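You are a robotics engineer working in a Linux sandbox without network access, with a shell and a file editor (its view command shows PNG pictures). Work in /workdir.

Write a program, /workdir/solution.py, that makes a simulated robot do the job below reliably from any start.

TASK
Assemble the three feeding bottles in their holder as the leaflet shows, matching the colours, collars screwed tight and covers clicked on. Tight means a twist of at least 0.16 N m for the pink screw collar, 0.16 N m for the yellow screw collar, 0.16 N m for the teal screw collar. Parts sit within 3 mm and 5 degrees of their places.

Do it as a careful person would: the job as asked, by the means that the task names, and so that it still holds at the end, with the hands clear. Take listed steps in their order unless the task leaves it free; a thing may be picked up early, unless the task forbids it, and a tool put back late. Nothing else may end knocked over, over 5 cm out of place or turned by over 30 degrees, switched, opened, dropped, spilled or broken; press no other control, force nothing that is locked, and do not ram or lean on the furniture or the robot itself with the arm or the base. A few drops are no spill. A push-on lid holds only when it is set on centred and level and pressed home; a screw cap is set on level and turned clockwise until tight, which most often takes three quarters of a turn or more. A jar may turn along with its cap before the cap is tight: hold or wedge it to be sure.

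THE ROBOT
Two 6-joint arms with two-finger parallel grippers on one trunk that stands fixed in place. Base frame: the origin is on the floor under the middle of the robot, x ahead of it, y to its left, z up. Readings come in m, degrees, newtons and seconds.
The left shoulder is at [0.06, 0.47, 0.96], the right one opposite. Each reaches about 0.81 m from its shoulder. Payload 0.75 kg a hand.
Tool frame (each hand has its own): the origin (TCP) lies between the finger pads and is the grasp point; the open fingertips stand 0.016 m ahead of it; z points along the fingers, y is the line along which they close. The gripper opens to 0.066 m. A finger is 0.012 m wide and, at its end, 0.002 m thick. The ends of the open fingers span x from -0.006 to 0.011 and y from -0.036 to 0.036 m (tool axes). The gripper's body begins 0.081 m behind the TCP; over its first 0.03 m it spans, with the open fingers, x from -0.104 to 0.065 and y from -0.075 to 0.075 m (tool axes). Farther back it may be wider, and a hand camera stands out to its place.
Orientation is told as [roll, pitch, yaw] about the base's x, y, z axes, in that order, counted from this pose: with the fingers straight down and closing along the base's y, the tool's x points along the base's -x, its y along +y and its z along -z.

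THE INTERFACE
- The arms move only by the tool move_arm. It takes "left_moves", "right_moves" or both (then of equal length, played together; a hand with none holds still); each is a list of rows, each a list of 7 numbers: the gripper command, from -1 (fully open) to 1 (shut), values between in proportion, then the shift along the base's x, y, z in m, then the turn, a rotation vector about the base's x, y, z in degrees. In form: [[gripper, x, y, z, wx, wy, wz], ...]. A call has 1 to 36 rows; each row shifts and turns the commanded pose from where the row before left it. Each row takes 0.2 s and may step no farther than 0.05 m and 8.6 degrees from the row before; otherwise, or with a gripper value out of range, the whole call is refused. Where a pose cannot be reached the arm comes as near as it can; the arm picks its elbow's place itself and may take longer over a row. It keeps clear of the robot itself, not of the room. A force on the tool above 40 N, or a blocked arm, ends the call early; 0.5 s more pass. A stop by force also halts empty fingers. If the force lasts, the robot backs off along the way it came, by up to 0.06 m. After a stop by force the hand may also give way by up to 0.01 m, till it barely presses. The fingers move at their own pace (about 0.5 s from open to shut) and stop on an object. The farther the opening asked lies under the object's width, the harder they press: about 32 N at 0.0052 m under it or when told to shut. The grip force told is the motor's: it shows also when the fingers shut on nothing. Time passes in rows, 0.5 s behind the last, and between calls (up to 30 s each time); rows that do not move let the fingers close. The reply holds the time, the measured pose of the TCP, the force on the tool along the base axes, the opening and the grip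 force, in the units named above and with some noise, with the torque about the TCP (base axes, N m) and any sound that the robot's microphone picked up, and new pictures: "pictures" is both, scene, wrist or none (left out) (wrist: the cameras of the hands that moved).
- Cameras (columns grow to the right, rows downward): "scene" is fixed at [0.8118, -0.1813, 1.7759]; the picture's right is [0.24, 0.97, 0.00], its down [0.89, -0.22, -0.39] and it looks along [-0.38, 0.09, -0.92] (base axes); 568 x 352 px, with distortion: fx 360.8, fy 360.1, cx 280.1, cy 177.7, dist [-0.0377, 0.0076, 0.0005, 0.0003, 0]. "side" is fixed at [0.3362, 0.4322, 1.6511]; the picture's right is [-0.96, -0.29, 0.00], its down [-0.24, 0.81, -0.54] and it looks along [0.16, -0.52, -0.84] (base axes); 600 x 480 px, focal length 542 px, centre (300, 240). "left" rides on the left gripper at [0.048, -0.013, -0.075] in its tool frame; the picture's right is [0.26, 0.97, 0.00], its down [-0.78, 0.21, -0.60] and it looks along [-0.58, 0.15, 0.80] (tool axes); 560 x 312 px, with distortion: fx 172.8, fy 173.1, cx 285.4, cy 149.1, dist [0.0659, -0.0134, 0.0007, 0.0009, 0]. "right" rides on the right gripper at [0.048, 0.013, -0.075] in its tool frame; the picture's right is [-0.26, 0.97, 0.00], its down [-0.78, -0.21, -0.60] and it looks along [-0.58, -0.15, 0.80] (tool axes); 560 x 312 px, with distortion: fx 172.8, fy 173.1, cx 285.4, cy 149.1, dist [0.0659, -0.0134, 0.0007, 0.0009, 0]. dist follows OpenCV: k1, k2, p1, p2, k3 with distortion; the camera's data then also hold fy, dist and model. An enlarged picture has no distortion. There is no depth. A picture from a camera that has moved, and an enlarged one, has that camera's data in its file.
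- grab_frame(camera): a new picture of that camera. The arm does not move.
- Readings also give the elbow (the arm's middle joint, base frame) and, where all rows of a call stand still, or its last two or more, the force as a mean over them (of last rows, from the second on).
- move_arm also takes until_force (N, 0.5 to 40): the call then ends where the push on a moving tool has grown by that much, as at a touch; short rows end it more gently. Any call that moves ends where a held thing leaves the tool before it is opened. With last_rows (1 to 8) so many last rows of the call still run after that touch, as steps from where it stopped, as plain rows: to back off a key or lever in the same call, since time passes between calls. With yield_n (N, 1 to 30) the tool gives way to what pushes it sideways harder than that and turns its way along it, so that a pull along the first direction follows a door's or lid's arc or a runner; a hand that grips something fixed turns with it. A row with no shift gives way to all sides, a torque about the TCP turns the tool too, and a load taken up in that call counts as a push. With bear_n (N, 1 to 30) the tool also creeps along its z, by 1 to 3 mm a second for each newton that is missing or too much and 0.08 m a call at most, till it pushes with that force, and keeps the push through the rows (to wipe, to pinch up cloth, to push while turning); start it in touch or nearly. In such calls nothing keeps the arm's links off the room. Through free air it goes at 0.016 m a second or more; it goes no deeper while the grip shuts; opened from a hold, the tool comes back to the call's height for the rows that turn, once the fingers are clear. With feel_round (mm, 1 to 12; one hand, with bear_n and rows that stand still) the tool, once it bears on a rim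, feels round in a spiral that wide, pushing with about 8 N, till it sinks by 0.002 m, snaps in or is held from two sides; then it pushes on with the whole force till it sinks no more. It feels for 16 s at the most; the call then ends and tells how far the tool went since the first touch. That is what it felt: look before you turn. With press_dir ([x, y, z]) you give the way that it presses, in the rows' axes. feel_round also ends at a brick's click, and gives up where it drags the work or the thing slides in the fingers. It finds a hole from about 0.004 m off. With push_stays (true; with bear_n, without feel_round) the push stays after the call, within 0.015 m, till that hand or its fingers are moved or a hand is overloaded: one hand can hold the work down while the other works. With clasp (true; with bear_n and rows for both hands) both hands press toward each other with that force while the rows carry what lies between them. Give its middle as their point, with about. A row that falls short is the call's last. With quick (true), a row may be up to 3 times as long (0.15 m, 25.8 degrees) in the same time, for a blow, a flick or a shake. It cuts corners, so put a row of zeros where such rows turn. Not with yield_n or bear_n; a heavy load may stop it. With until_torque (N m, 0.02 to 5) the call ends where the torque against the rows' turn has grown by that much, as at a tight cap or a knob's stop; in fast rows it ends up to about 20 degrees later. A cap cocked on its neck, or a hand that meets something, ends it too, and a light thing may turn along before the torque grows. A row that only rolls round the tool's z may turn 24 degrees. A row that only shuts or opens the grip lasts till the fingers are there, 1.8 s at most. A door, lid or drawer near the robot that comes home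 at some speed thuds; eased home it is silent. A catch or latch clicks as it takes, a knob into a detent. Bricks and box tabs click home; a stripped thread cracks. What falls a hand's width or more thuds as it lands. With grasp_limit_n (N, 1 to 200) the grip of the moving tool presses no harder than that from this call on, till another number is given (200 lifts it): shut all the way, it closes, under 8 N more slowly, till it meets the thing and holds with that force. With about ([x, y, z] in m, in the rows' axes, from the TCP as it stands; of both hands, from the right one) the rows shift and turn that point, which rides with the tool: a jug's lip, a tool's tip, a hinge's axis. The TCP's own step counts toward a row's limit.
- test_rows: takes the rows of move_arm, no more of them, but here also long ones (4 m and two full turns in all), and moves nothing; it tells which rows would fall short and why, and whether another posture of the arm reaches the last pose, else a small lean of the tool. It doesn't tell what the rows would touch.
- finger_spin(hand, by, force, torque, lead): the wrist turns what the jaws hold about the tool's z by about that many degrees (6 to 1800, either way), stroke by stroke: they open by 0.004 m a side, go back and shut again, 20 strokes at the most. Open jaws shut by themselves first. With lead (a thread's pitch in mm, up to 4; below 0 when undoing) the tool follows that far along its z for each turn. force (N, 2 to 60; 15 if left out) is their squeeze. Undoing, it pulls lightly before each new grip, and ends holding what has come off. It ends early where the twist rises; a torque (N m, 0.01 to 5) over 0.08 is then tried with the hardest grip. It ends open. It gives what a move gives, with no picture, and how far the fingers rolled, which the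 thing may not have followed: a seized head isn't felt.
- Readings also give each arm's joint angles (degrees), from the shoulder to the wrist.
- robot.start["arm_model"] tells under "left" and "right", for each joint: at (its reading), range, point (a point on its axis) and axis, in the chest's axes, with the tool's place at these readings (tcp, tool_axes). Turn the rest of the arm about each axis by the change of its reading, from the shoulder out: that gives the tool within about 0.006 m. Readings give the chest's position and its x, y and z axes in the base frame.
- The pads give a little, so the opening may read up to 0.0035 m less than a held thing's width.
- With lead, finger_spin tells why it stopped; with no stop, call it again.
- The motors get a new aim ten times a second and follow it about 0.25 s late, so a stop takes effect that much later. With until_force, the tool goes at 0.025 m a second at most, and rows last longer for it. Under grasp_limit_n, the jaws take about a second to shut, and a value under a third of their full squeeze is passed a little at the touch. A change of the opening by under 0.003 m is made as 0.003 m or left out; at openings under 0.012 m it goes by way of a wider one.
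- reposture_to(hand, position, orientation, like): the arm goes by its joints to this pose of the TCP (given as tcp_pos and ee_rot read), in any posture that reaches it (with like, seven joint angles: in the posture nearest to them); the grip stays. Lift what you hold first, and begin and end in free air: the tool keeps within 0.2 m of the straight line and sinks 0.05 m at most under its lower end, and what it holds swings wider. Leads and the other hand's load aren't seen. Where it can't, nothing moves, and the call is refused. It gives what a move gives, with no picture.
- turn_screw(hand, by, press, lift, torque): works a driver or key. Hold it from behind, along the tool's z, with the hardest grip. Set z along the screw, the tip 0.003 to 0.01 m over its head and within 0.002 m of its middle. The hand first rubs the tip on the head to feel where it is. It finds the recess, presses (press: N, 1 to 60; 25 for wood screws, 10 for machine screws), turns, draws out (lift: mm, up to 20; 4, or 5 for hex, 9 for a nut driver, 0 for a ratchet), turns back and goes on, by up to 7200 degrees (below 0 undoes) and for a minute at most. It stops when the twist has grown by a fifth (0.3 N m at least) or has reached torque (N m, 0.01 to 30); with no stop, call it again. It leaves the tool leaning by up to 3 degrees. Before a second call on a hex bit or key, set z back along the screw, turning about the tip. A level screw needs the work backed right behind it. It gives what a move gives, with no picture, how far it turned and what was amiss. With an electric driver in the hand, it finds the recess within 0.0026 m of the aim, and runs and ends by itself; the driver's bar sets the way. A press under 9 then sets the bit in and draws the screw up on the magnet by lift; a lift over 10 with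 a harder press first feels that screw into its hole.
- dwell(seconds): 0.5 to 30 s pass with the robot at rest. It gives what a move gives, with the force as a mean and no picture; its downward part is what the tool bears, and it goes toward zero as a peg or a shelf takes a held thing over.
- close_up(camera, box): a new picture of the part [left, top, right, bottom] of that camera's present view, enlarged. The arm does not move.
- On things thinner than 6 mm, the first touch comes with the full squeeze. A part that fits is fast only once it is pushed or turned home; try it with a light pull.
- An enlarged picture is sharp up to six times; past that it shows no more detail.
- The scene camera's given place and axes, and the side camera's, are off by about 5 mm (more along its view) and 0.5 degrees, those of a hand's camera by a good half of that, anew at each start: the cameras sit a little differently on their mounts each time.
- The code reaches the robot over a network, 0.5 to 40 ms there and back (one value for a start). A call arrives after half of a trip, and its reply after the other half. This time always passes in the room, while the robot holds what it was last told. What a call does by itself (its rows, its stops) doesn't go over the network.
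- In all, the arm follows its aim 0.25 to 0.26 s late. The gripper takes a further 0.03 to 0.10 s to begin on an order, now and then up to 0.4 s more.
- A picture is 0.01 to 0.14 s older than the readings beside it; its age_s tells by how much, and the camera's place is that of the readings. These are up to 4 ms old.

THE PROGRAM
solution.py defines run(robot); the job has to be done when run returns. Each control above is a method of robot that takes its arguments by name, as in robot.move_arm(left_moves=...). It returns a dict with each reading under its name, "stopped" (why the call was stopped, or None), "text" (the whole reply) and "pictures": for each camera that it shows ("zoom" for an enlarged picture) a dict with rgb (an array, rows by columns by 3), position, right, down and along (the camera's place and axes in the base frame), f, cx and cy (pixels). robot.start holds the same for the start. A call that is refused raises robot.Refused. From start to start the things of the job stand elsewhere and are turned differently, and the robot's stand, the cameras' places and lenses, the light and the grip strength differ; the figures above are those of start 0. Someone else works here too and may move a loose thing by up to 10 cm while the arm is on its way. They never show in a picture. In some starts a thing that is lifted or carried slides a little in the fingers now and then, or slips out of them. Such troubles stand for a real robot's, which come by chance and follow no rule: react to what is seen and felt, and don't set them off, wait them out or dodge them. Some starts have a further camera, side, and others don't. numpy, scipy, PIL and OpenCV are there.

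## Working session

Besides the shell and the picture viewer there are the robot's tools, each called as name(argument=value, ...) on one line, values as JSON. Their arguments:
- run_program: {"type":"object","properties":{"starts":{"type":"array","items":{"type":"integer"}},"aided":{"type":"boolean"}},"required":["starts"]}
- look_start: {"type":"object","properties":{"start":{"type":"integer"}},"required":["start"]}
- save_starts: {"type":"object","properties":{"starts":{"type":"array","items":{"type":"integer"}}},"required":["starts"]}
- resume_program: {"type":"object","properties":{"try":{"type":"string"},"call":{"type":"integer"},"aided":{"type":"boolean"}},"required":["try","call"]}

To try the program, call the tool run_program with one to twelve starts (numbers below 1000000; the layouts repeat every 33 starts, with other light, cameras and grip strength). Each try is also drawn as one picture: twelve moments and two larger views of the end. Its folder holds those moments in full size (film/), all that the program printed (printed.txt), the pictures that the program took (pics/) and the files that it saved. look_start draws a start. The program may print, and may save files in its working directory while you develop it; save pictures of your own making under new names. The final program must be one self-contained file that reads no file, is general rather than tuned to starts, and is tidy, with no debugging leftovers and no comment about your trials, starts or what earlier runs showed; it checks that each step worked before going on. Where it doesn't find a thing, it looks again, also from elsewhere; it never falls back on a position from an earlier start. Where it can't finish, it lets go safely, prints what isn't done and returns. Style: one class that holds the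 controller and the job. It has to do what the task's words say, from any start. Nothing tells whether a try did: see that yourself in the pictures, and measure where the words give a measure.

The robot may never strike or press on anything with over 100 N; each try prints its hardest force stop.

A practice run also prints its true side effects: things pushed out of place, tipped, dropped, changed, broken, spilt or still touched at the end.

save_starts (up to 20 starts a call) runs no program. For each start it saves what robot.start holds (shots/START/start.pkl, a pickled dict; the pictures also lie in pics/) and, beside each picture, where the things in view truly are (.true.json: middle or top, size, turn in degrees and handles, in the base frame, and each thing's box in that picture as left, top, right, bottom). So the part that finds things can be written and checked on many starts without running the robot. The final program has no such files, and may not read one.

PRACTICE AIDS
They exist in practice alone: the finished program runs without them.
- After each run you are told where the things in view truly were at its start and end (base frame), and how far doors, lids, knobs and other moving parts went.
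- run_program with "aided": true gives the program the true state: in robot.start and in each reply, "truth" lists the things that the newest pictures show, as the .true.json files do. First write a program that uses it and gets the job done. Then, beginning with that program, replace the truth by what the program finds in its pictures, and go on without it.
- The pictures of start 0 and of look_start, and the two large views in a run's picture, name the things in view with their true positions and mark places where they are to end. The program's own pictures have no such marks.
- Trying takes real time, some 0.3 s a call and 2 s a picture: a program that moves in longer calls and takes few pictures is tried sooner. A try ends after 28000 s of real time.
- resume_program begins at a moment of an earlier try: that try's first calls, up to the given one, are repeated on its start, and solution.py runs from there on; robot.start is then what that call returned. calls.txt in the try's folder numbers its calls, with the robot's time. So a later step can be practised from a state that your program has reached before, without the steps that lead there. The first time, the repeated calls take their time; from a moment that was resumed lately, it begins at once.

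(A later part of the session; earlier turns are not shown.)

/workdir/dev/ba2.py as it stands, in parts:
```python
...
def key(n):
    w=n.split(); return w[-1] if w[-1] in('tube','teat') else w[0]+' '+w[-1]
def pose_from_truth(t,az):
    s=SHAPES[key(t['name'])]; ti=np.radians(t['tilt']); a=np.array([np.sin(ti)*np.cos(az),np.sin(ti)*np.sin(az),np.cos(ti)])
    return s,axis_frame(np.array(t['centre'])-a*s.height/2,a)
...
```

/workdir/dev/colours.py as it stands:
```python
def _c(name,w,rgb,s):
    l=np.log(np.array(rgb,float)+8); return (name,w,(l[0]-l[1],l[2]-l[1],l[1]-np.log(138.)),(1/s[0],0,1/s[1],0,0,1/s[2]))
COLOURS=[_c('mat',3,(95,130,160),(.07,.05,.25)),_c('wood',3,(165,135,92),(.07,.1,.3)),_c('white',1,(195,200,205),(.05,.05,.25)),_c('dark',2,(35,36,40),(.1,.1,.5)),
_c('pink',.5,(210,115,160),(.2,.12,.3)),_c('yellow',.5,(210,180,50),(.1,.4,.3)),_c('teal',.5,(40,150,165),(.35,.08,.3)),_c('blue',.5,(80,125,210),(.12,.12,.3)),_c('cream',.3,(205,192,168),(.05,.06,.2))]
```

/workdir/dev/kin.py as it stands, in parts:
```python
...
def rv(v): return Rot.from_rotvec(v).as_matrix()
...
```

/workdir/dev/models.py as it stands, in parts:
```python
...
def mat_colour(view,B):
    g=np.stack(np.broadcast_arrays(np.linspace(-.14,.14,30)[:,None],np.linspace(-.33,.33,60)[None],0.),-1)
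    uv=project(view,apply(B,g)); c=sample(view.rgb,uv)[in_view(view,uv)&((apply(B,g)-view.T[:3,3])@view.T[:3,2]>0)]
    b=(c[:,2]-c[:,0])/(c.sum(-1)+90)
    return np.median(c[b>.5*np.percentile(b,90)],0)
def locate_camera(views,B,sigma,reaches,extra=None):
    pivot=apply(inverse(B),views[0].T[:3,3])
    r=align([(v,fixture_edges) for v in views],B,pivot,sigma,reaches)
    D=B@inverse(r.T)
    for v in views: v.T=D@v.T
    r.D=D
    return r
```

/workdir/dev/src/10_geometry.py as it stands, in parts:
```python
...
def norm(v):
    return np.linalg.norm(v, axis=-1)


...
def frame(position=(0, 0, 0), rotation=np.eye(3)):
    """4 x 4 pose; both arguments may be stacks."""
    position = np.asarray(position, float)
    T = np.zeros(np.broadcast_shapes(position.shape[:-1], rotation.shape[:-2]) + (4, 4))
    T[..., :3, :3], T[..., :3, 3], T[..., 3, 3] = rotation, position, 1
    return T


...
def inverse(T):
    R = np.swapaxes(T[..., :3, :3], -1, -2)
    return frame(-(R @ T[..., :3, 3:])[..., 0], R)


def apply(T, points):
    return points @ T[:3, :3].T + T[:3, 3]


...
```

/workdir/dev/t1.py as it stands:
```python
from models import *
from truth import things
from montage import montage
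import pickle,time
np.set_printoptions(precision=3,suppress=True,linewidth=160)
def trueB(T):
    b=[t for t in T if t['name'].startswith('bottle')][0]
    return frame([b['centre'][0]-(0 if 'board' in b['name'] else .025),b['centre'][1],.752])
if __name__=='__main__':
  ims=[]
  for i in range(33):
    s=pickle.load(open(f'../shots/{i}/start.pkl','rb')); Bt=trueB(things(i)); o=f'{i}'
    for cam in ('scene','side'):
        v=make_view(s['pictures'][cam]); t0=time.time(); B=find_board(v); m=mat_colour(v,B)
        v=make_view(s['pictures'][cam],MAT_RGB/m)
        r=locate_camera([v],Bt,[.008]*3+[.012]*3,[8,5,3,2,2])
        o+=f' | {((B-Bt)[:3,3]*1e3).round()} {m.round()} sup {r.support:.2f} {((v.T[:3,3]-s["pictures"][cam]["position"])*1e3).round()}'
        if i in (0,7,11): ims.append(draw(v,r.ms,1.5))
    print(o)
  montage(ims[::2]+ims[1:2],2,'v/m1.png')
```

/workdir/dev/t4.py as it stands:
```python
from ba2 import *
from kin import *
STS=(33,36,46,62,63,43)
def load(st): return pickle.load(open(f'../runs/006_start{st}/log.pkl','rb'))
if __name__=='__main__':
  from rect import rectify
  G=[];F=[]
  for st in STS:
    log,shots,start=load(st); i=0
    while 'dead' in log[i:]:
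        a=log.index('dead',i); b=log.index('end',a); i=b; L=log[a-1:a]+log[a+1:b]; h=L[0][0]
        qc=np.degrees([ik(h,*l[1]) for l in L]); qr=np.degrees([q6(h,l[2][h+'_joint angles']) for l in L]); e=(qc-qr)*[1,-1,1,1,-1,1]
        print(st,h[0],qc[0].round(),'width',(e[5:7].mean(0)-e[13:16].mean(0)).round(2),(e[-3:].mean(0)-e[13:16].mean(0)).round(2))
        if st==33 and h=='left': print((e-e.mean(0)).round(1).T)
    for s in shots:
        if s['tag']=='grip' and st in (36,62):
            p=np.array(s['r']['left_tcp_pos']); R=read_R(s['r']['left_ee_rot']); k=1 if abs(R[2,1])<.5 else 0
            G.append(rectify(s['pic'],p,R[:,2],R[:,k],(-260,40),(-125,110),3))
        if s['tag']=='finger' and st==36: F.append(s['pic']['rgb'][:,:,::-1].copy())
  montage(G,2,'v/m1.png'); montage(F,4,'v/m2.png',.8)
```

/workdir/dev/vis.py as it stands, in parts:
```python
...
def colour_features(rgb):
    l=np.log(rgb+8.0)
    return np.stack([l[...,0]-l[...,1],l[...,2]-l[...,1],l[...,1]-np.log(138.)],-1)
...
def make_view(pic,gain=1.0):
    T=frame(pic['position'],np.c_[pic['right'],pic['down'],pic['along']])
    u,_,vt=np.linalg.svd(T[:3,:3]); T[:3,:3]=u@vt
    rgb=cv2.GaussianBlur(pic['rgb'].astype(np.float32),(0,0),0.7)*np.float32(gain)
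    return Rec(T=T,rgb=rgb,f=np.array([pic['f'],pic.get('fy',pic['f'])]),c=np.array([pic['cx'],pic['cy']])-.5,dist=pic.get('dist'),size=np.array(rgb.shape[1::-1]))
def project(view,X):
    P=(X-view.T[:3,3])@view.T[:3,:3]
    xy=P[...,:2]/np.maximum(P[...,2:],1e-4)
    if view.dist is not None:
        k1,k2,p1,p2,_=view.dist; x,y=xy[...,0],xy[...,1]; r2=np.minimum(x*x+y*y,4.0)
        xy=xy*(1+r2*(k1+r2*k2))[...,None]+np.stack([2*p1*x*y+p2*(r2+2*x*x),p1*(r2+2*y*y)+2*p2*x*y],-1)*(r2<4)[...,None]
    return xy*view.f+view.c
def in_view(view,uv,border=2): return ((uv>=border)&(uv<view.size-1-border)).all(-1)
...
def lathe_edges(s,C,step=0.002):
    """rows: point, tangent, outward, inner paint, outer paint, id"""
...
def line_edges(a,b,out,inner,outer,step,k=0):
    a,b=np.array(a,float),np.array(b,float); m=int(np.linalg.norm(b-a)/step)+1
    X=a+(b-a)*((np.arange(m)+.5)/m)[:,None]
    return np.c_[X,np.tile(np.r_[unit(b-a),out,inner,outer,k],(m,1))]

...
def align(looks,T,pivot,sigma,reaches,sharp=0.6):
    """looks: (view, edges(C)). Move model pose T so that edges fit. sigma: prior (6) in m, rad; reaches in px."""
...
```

View /workdir/dev/v/m1.png

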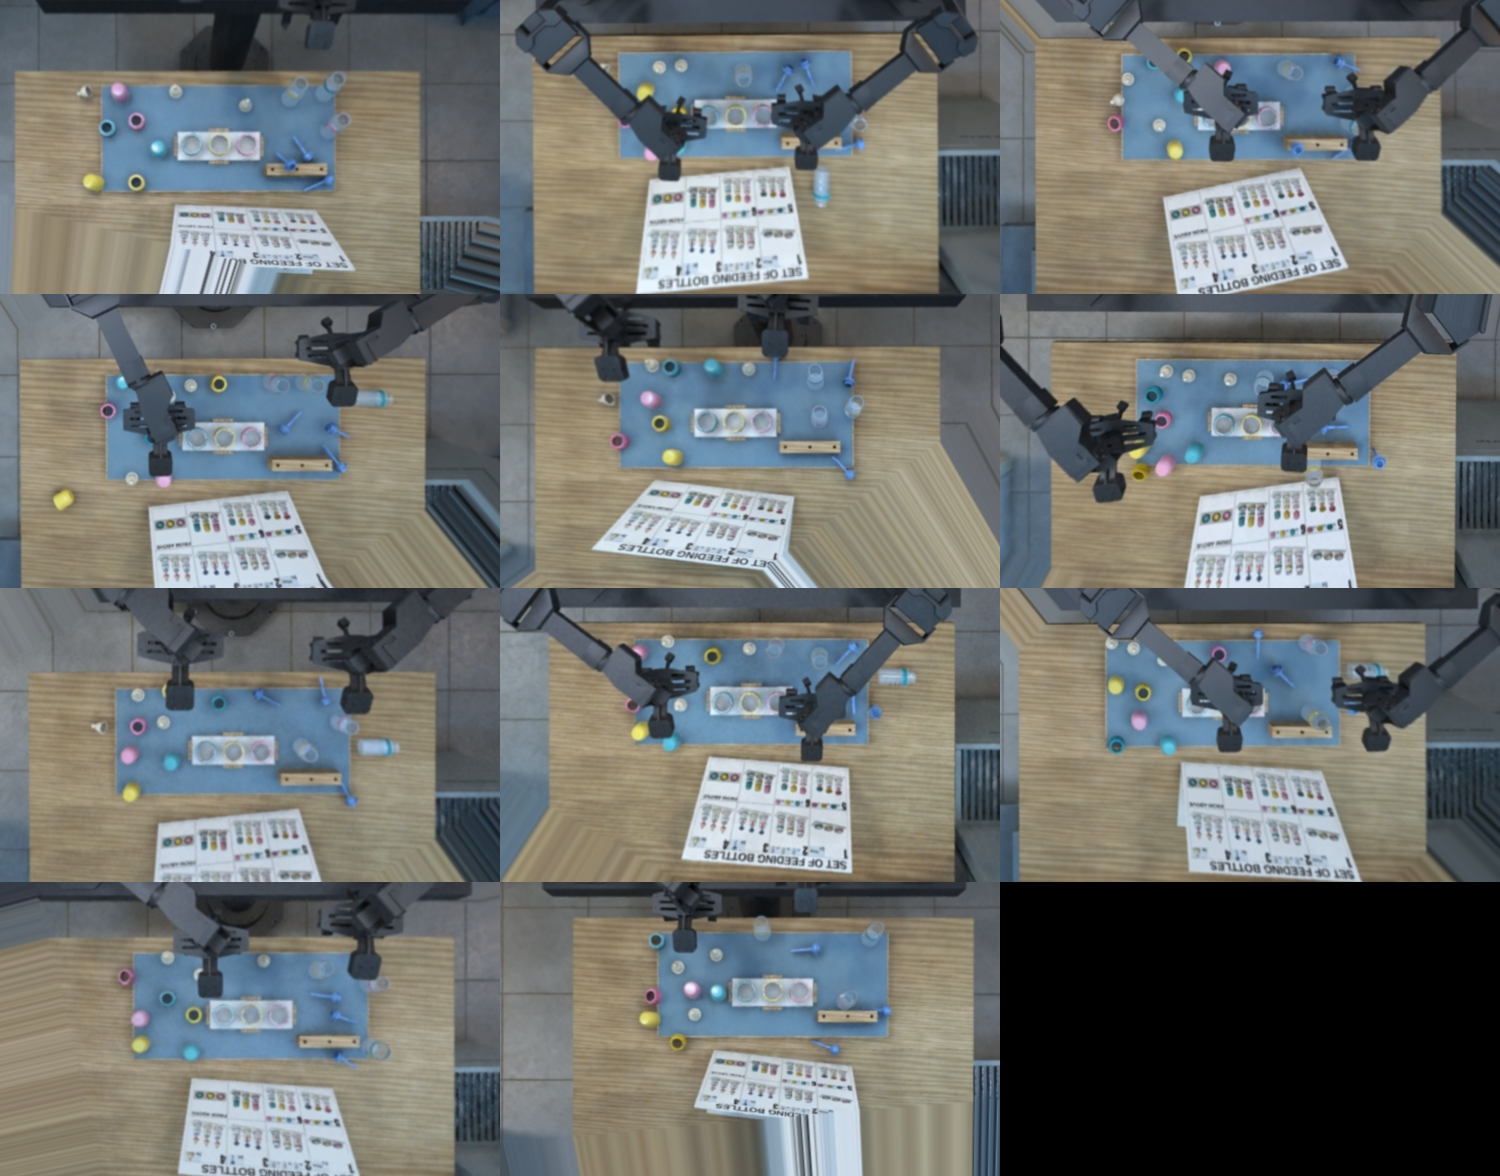

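```bash
cd /workdir/dev; cat ba.py | head -30; cat > t8.py <<'E'
# fit true poses to the collected zooms; keep registered views + poses for colour training
from t4 import *
out={}
for st in STS:
    log,shots,start=load(st); B=trueB(start['truth']); V={}
    for cam in ('scene','side'):
        S=[s for s in shots if s['cam']==cam and s['tag']!='grip']; gain=MAT_RGB/mat_colour(make_view(S[0]['pic']),B)
        vs=[make_view(s['pic'],gain) for s in S]
        r=locate_camera(vs[:1],B,[.008]*3+[.012]*3,[8,5,3,2,2])
        for v in vs[1:]: v.T=r.D@v.T
        r=locate_camera(vs,B,[.008]*3+[.012]*3,[5,3,2,2])
        for v,s in zip(vs,S): v.tag=s['tag']; v.cam=cam
        V[cam]=vs
    for hand in ('left','right'):
        S=[s for s in shots if s['cam']==hand and s['tag']=='cal']; V[hand]=[]
        ms=[mat_colour(make_view(s['pic']),B) for s in S]; gain=MAT_RGB/np.median(ms,0)
        print(st,hand,np.array(ms)[:,1].round())
        for s in S:
            best=None
            for d in [(0,0),(.05,0),(-.05,0),(0,.05),(0,-.05)]:
                v=make_view(s['pic'],gain); v.T[:3,:3]=v.T[:3,:3]@rv([d[0],d[1],0])
                r=locate_camera([v],B,[.015]*3+[.06]*3,[20,14,10,6,4,3,2,2])
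                if best is None or r.count>best[0].count: best=(r,v)
            v=best[1]; v.tag='cal'; v.cam=hand; v.count=best[0].count; V[hand].append(v)
    parts=[]
    for t in start['truth']:
        if t['name'].startswith('bottle'): continue
        VV=[v for c in ('scene','side') for v in V[c][1:] if in_view(v,project(v,np.array(t['centre'])),40)]; best=None
        for az in np.arange(0,6.28,.3) if t['tilt']>1 else [0]:
            s,T=pose_from_truth(t,az)
            if not VV: break
            r=align([(v,lambda C:lathe_edges(s,C)) for v in VV],T,np.array([0,0,s.height/2]),[.001]*3+[.12 if t['tilt'] else .005]*3,[12,6,3])
            if best is None or r.count>best.count: best=r
        if best: parts.append((key(t['name']),best.T,t))
    for c in V:
        for v in V[c]: v.rgb=v.rgb.astype(np.float16)
    pickle.dump((B,V,parts),open(f'v/reg{st}.pkl','wb'))
E
time python t8.py
```

```text
from t1 import *
import collections
def bundle(groups,reach=3,prior=.002,fix=()):
    """groups: list of (views, edgesfn, T, pivot, centrefn). Solves per-id horizontal and vertical shifts."""
    rows=[]
    for gi,(views,fn,T,pivot) in enumerate(groups):
        p=apply(T,pivot)
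        for v in views:
            m=match_edges(v,fn(apply(inverse(T),v.T[:3,3])),T,reach)
            if m is None: continue
            k=m.w>0; E=m.E[k]; g=m.g[k]; gl=g@T[:3,:3]
            o=np.c_[E[:,4],-E[:,3],0*E[:,3]]
            o=np.where((E[:,11]>=100)[:,None]&(E[:,11]<1000)[:,None],E[:,6:9]*[1,1,0],o); o=unit(o)
            rows.append((gi,np.c_[g,np.cross(m.X[k]-p,g)],(gl*o).sum(1),gl[:,2],E[:,11].astype(int),m.off[k],m.w[k]))
    ids=sorted(set(np.concatenate([r[4] for r in rows]))); ix={k:i for i,k in enumerate(ids)}
    n=6*len(groups)+2*len(ids); N=sum(len(r[5]) for r in rows); J=np.zeros((N,n)); o=0
    for gi,Jp,a,b,k,off,w in rows:
        i=np.arange(o,o+len(k)); J[i,6*gi:6*gi+6]=Jp; c=6*len(groups)+2*np.array([ix[x] for x in k],int); J[i,c]=a; J[i,c+1]=b; o+=len(k)
    r=np.concatenate([x[5] for x in rows]); w=np.concatenate([x[6] for x in rows]); K=np.concatenate([x[4] for x in rows])
    pr=np.r_[np.tile([.02]*3+[.1]*3,len(groups)),[prior]*2*len(ids)]
    for k,a in fix:
        if k in ix: pr[6*len(groups)+2*ix[k]+a]=1e-6
    x=np.zeros(n)
    for s in (3,2,1.5,1,.8,.8):
        W=w/(1+((r-J@x)/s)**2)**2/s**2/8; H=J.T@(J*W[:,None])+np.diag(pr**-2.); x=np.linalg.solve(H,J.T@(W*r))
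    sd=np.sqrt(np.diag(np.linalg.inv(H))); o=6*len(groups); e=r-J@x
    for k in ids: i=o+2*ix[k]; print(f'  id {k} n={(K==k).sum()} dr {x[i]*1e3:.2f}±{sd[i]*1e3:.2f} dh {x[i+1]*1e3:.2f}±{sd[i+1]*1e3:.2f} mad {np.median(np.abs(e[K==k])):.2f}')
def statics(st):
    log,shots,start=pickle.load(open(f'../runs/005_start{st}/log.pkl','rb')); B=trueB(start['truth']); out={}
    for cam in ('scene','side'):
33 left [130. 135. 148. 154. 138. 137. 146. 125.]
33 right [125. 131. 127. 141. 141. 140. 132. 140.]
36 left [122. 125. 129. 126. 122. 134. 122. 139.]
36 right [130. 114. 140. 122. 131. 128. 124. 137.]
46 left [127. 123. 119. 121. 121. 120. 119. 119.]
46 right [141. 142. 143. 143. 151. 139. 149. 148.]
62 left [119. 130. 129. 129. 129. 140. 127. 119.]
62 right [ 99. 110. 119. 105. 115. 101. 110. 110.]
63 left [164. 160. 174. 169. 179. 170. 156. 173.]
63 right [141. 146. 139. 160. 160. 166. 157. 154.]
43 left [139. 151. 157. 153. 159. 163. 140. 164.]
43 right [135. 141. 145. 140. 148. 164. 133. 157.]
real	1m8.710s
user	1m8.291s
sys	0m0.575s
```

```bash
cd /workdir/dev; cat > t9.py <<'E'
from t4 import *
import collections
rng=np.random.default_rng(0)
th=np.linspace(0,2*np.pi,33)[:-1]
def circ(r,h): return np.c_[r*np.cos(th),r*np.sin(th),0*th+h]
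def px(v,T,X): return np.round(project(v,apply(T,X))*8).astype(np.int32)
def hull(im,v,T,s,val):
    for (r,h),(r1,h1) in zip(s.P,s.Q):
        cv2.fillConvexPoly(im,cv2.convexHull(px(v,T,np.r_[circ(r,h),circ(r1,h1)])),val,shift=3)
S=collections.defaultdict(list); ims=[]
for st in STS:
    B,V,parts=pickle.load(open(f'v/reg{st}.pkl','rb'))
    for cam in V:
        for v in V[cam]:
            if v.tag=='full' or (v.tag=='cal' and v.count<150): continue
            v.rgb=v.rgb.astype(np.float32); lab=np.zeros(v.rgb.shape[:2],np.uint8); names=['?']
            def L(n):
                if n not in names: names.append(n)
                return names.index(n)
            def poly(cx,cy,z,hx,hy,n):
                X=np.vstack([line_edges(a,b,[0,0,0],0,0,.02)[:,:3] for P in [np.array([[cx-hx,cy-hy,z],[cx+hx,cy-hy,z],[cx+hx,cy+hy,z],[cx-hx,cy+hy,z]])] for a,b in zip(P,np.roll(P,-1,0))])
                X=X[(apply(B,X)-v.T[:3,3])@v.T[:3,2]>.03]
                if len(X)>2: cv2.fillPoly(lab,[px(v,B,X)],L(n),shift=3)
            if v.tag!='cal': poly(-.01,0,-.012,.18,.5,'wood'); poly(0,0,0,.165,.355,'?')
            poly(0,0,0,.152,.342,'mat'); poly(.025,0,0,.06,.14,'?'); poly(.025,0,.0075,.04,.12,'white'); poly(.1,.22,.02,.04,.11,'?'); poly(.1,.22,.042,.014,.084,'wood')
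            for k,c in enumerate(COLS):
                T=B@frame([.025,.08*(1-k),.006]); hull(lab,v,T,RINGS[k],L('?'))
                cv2.fillPoly(lab,[px(v,T,circ(.0307,.0263)),px(v,T,circ(.028,.0263))],L(c+' ring'),shift=3)
            ground=lab.copy()
            for k,T,t in sorted(parts,key=lambda p:-np.linalg.norm(p[1][:3,3]-v.T[:3,3])):
                s=SHAPES[k]; C=apply(inverse(T),v.T[:3,3])
                if (T[:3,3]-v.T[:3,3])@v.T[:3,2]<.1: continue
                if v.tag=='cal':
                    r=align([(v,lambda C:lathe_edges(s,C))],T,np.array([0,0,s.height/2]),[.002]*3+[.01]*3,[4,3,2]); T=r.T
                if 'bottle' in k:
                    hull(lab,v,T,s,L('glass')); a,b=circ(.025,.070),circ(.025,.082)
                    for front in (0,1):
                      for i in range(32):
                        if (a[i,:2]@(C-a[i])[:2]>0)==front: cv2.fillConvexPoly(lab,px(v,T,np.array([a[i],a[i-1],b[i-1],b[i]])),L(k.split()[0]+(' band' if front else ' back')),shift=3)
                else:
                    hull(lab,v,T,s,L(k))
                    if 'collar' in k: cv2.fillConvexPoly(lab,px(v,T,circ(.01575,.023)),L('hole'),shift=3)
            K=np.ones((3,3),np.uint8); ok=(cv2.erode(lab,K)==cv2.dilate(lab,K))
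            if v.tag=='cal':
                dark=(v.rgb.max(-1)<70); low=np.zeros_like(ok); low[150:]=1; ok&=~(cv2.dilate(dark.astype(np.uint8),np.ones((9,9),np.uint8)).astype(bool)); 
                c=v.rgb[230:][v.rgb[230:].max(-1)<75]; S['dark'].append(np.c_[c[rng.integers(len(c),size=200)],np.ones(200)])
            for i,n in enumerate(names[1:],1):
                m=ok&(lab==i)
                for nn,mm in ([(n,m)] if n!='glass' else [('glass mat',m&(ground==L('mat'))),('glass wood',m&(ground==L('wood')))]):
                    c=v.rgb[mm]
                    if len(c)>5: k=min(len(c),300); S[nn].append(np.c_[c[rng.choice(len(c),k,replace=False)],np.full(k,v.tag=='cal')])
S={k:np.vstack(x) for k,x in S.items()}; pickle.dump(S,open('v/samples.pkl','wb'))
rows=[]
for k in sorted(S):
    r=np.zeros((24,1000,3),np.uint8)
    for j in (0,1):
        c=S[k][S[k][:,3]==j,:3]
        if len(c)<20: continue
        c=c[rng.integers(len(c),size=24*400)]; c=c[np.argsort(c.sum(1))].reshape(400,24,3).transpose(1,0,2); r[:,180+410*j:580+410*j]=np.clip(c[:,:,::-1],0,255)
    cv2.putText(r,f'{k} {len(S[k])}',(2,17),0,.5,(255,255,255)); rows.append(r)
cv2.imwrite('v/m1.png',np.vstack(rows))
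E
time python t9.py
```

```text
real	0m16.220s
user	0m16.062s
sys	0m0.317s
```

View /workdir/dev/v/m1.png

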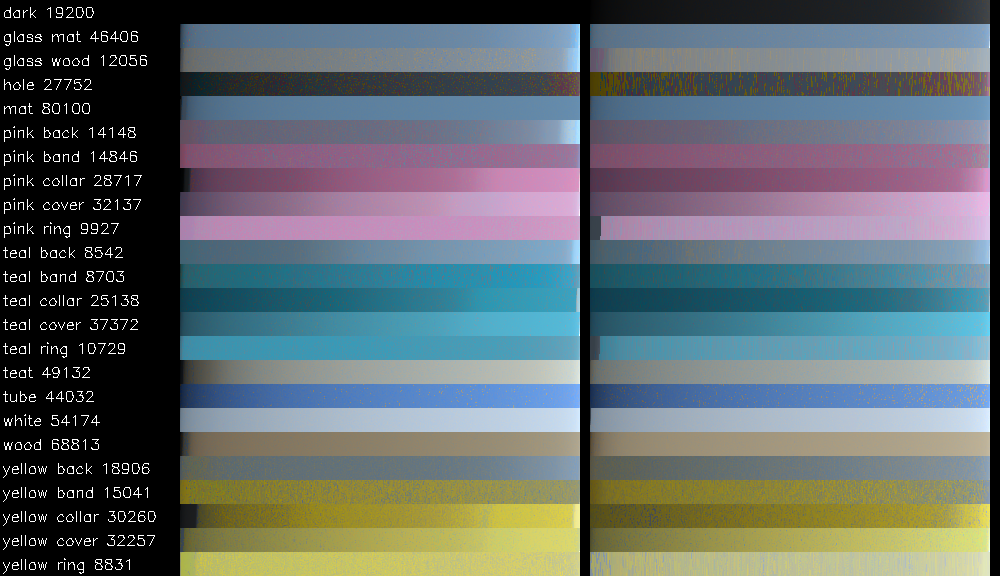

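```bash
cd /workdir/dev; cat > t10.py <<'E'
import pickle,numpy as np,cv2
from vis import colour_features
S=pickle.load(open('v/samples.pkl','rb')); rng=np.random.default_rng(0)
im=np.zeros((700,1400,3),np.uint8)
col={'mat':(255,120,0),'glass mat':(255,255,255),'glass wood':(0,160,255),'wood':(0,70,140),'teat':(0,255,0),'tube':(255,0,120),'white':(0,0,255),'teal cover':(255,255,0),'teal band':(120,160,0),'pink cover':(255,150,255),'yellow cover':(0,255,255),'pink band':(160,0,160),'yellow band':(0,140,140),'dark':(90,90,90)}
for n,(k,c) in enumerate(col.items()):
    f=colour_features(S[k][rng.integers(len(S[k]),size=2500),:3])
    for a,b,l in f:
        cv2.circle(im,(int(420+a*480),int(270-b*480)),0,c,-1)
        if k in('mat','glass mat','glass wood','wood','teat','white','dark'): cv2.circle(im,(int(1050+(b-a)*400),int(200-l*300)),0,c,-1)
    cv2.putText(im,k,(5,480+n*15),0,.45,c)
cv2.imwrite('v/m1.png',im)
E
python t10.py
```

```text
(no output)
```

View /workdir/dev/v/m1.png

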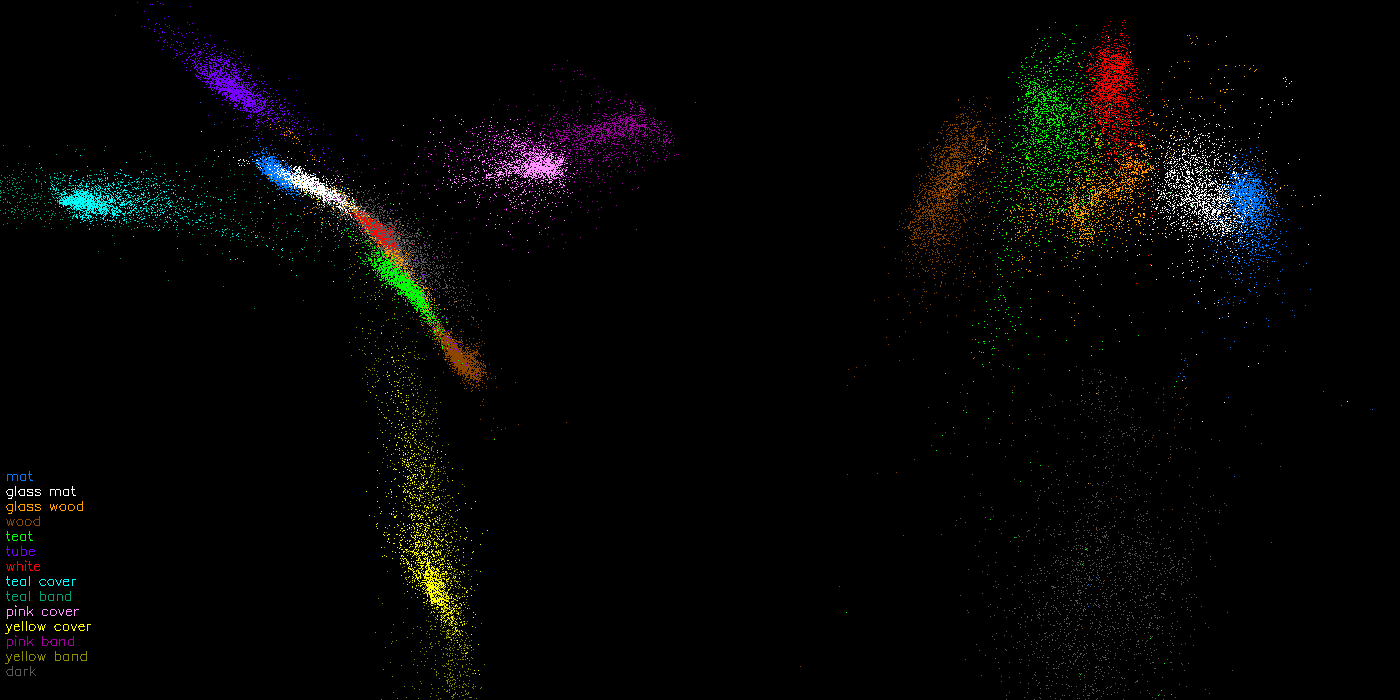

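```bash
cd /workdir/dev; cat > fitcol.py <<'E'
import pickle,numpy as np,glob
def feat(rgb):
    l=np.log(rgb+8.0); return np.stack([l[...,0]-l[...,1],l[...,2]-l[...,1],l[...,1]-np.log(138.)],-1)
S=pickle.load(open('v/samples.pkl','rb'))
rng=np.random.default_rng(0)
spec=[('mat',['mat'],4),('wood',['wood'],4),('white',['white'],1.5),('dark',['dark'],4),('glass',['glass mat'],1.5),('glass',['glass wood'],.6),('cream',['teat'],1),('blue',['tube'],1)]
for c in ('pink','yellow','teal'): spec+=[(c,[c+' collar',c+' band'],1),('pale '+c,[c+' cover'],1),('pale '+c,[c+' ring'],.3)]
out=[]
for name,ks,wt in spec:
    X=np.vstack([S[k][S[k][:,3]==j][rng.integers((S[k][:,3]==j).sum(),size=4000),:3] for k in ks for j in (0,1) if (S[k][:,3]==j).sum()>50])
    X=X*np.exp(rng.normal(size=(len(X),1))*.10+rng.normal(size=X.shape)*.012); f=feat(X)
    m=np.median(f,0); C=np.cov(f.T)
    for it in range(30):
        d=((f-m)@np.linalg.inv(C)*(f-m)).sum(1); w=(6+3)/(6+d); m=(w[:,None]*f).sum(0)/w.sum(); C=((f-m).T*w)@(f-m)/len(f)
    sd=np.sqrt(np.diag(C)); r=C/np.outer(sd,sd)
    if name=='dark': sd*=[2,2,1]
    out.append(f'    ("{name}", {wt}, ({m[0]:.3f}, {m[1]:.3f}, {m[2]:.2f}), ({sd[0]:.3f}, {sd[1]:.3f}, {sd[2]:.2f}), ({r[0,1]:.2f}, {r[0,2]:.2f}, {r[1,2]:.2f})),')
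print('\n'.join(out)); open('v/colours.txt','w').write('\n'.join(out))
E
python fitcol.py; python - <<'E'
import sys; sys.path.insert(0,'/workdir/dev')
from t4 import *
log,shots,start=load(33)
for s in shots[:2]+[s for s in shots if s['tag']=='tile'][:2]+[s for s in shots if s['tag']=='finger'][:1]: print(s['tag'],{k:(v if k!='rgb' else v.shape) for k,v in s['pic'].items()})
np.set_printoptions(precision=7); print(shots[0]['pic']['position'],shots[0]['pic']['right'],start['pictures']['left']['position'],start['pictures']['left']['along'])
print(start.keys())
E
```

```text
    ("mat", 4, (-0.294, 0.199, -0.02), (0.023, 0.021, 0.12), (-0.19, -0.11, -0.11)),
    ("wood", 4, (0.075, -0.173, 0.07), (0.025, 0.029, 0.15), (-0.44, -0.38, 0.26)),
    ("white", 1.5, (-0.084, 0.078, 0.36), (0.022, 0.022, 0.13), (-0.23, 0.10, -0.14)),
    ("dark", 4, (-0.062, 0.063, -1.31), (0.129, 0.110, 0.28), (-0.79, -0.23, 0.19)),
    ("glass", 1.5, (-0.212, 0.168, 0.02), (0.039, 0.026, 0.13), (-0.54, 0.07, -0.08)),
    ("glass", 0.6, (-0.054, 0.031, 0.06), (0.045, 0.058, 0.13), (-0.79, -0.19, 0.09)),
    ("cream", 1, (-0.036, -0.028, 0.21), (0.035, 0.035, 0.18), (-0.66, -0.08, 0.09)),
    ("blue", 1, (-0.383, 0.376, -0.05), (0.055, 0.048, 0.21), (-0.77, 0.21, -0.40)),
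    ("pink", 1, (0.381, 0.282, -0.30), (0.096, 0.039, 0.20), (0.50, -0.33, -0.31)),
    ("pale pink", 1, (0.233, 0.214, -0.01), (0.047, 0.029, 0.24), (0.08, -0.17, -0.44)),
    ("pale pink", 0.3, (0.223, 0.223, 0.13), (0.080, 0.041, 0.12), (0.84, -0.37, -0.40)),
    ("yellow", 1, (0.059, -0.842, 0.03), (0.049, 0.330, 0.20), (-0.74, -0.09, -0.03)),
    ("pale yellow", 1, (0.020, -0.606, 0.23), (0.036, 0.094, 0.20), (-0.58, -0.18, -0.14)),
    ("pale yellow", 0.3, (-0.001, -0.411, 0.38), (0.031, 0.192, 0.10), (-0.56, 0.09, -0.12)),
    ("teal", 1, (-0.911, 0.159, -0.15), (0.277, 0.036, 0.23), (-0.44, 0.17, -0.18)),
    ("pale teal", 1, (-0.675, 0.142, 0.08), (0.057, 0.023, 0.23), (-0.04, -0.30, -0.26)),
    ("pale teal", 0.3, (-0.588, 0.139, 0.17), (0.180, 0.023, 0.11), (-0.60, 0.17, -0.20)),
full {'position': array([ 0.198, -0.23 ,  1.812]), 'right': array([ 0.585, -0.811,  0.   ]), 'down': array([-0.771, -0.556, -0.31 ]), 'along': array([ 0.252,  0.181, -0.951]), 'f': 378.3, 'cx': 280.1, 'cy': 177.7, 'fy': 377.6, 'dist': array([-0.038,  0.008,  0.001,  0.   ,  0.   ]), 'model': 'radial', 'age_s': 0.08, 'rgb': (352, 568, 3)}
pink feeding bottle {'position': array([ 0.198, -0.23 ,  1.812]), 'right': array([ 0.585, -0.811,  0.   ]), 'down': array([-0.771, -0.556, -0.31 ]), 'along': array([ 0.252,  0.181, -0.951]), 'f': 1864.8, 'cx': 599.5, 'cy': 487.1, 'age_s': 0.09, 'rgb': (351, 568, 3)}
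tile {'position': array([ 0.198, -0.23 ,  1.812]), 'right': array([ 0.585, -0.811,  0.   ]), 'down': array([-0.771, -0.556, -0.31 ]), 'along': array([ 0.252,  0.181, -0.951]), 'f': 1112.1, 'cx': 422.4, 'cy': 452.1, 'age_s': 0.097, 'rgb': (351, 568, 3)}
tile {'position': array([ 0.198, -0.23 ,  1.812]), 'right': array([ 0.585, -0.811,  0.   ]), 'down': array([-0.771, -0.556, -0.31 ]), 'along': array([ 0.252,  0.181, -0.951]), 'f': 1122.4, 'cx': 423.2, 'cy': 245.8, 'age_s': 0.04, 'rgb': (351, 568, 3)}
finger {'position': array([0.337, 0.014, 0.998]), 'right': array([ 0.694,  0.71 , -0.124]), 'down': array([ 0.429, -0.268,  0.863]), 'along': array([ 0.579, -0.651, -0.49 ]), 'f': 512.8, 'cx': 281.4, 'cy': 202.7, 'age_s': 0.026, 'rgb': (312, 560, 3)}
[ 0.1984 -0.2303  1.8121] [ 0.5846 -0.8113  0.    ] [0.343  0.1376 1.0409] [ 0.5707  0.1613 -0.8052]
dict_keys(['stopped', 'text', 'time_s', 'left_tcp_pos', 'left_ee_rot', 'left_ft_force', 'left_moment', 'left_finger_gap', 'left_gripper_force', 'left_joint angles', 'left_elbow', 'right_tcp_pos', 'right_ee_rot', 'right_ft_force', 'right_moment', 'right_finger_gap', 'right_gripper_force', 'right_joint angles', 'right_elbow', 'chest position', 'chest axes', 'truth', 'pictures', 'arm_model'])
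```

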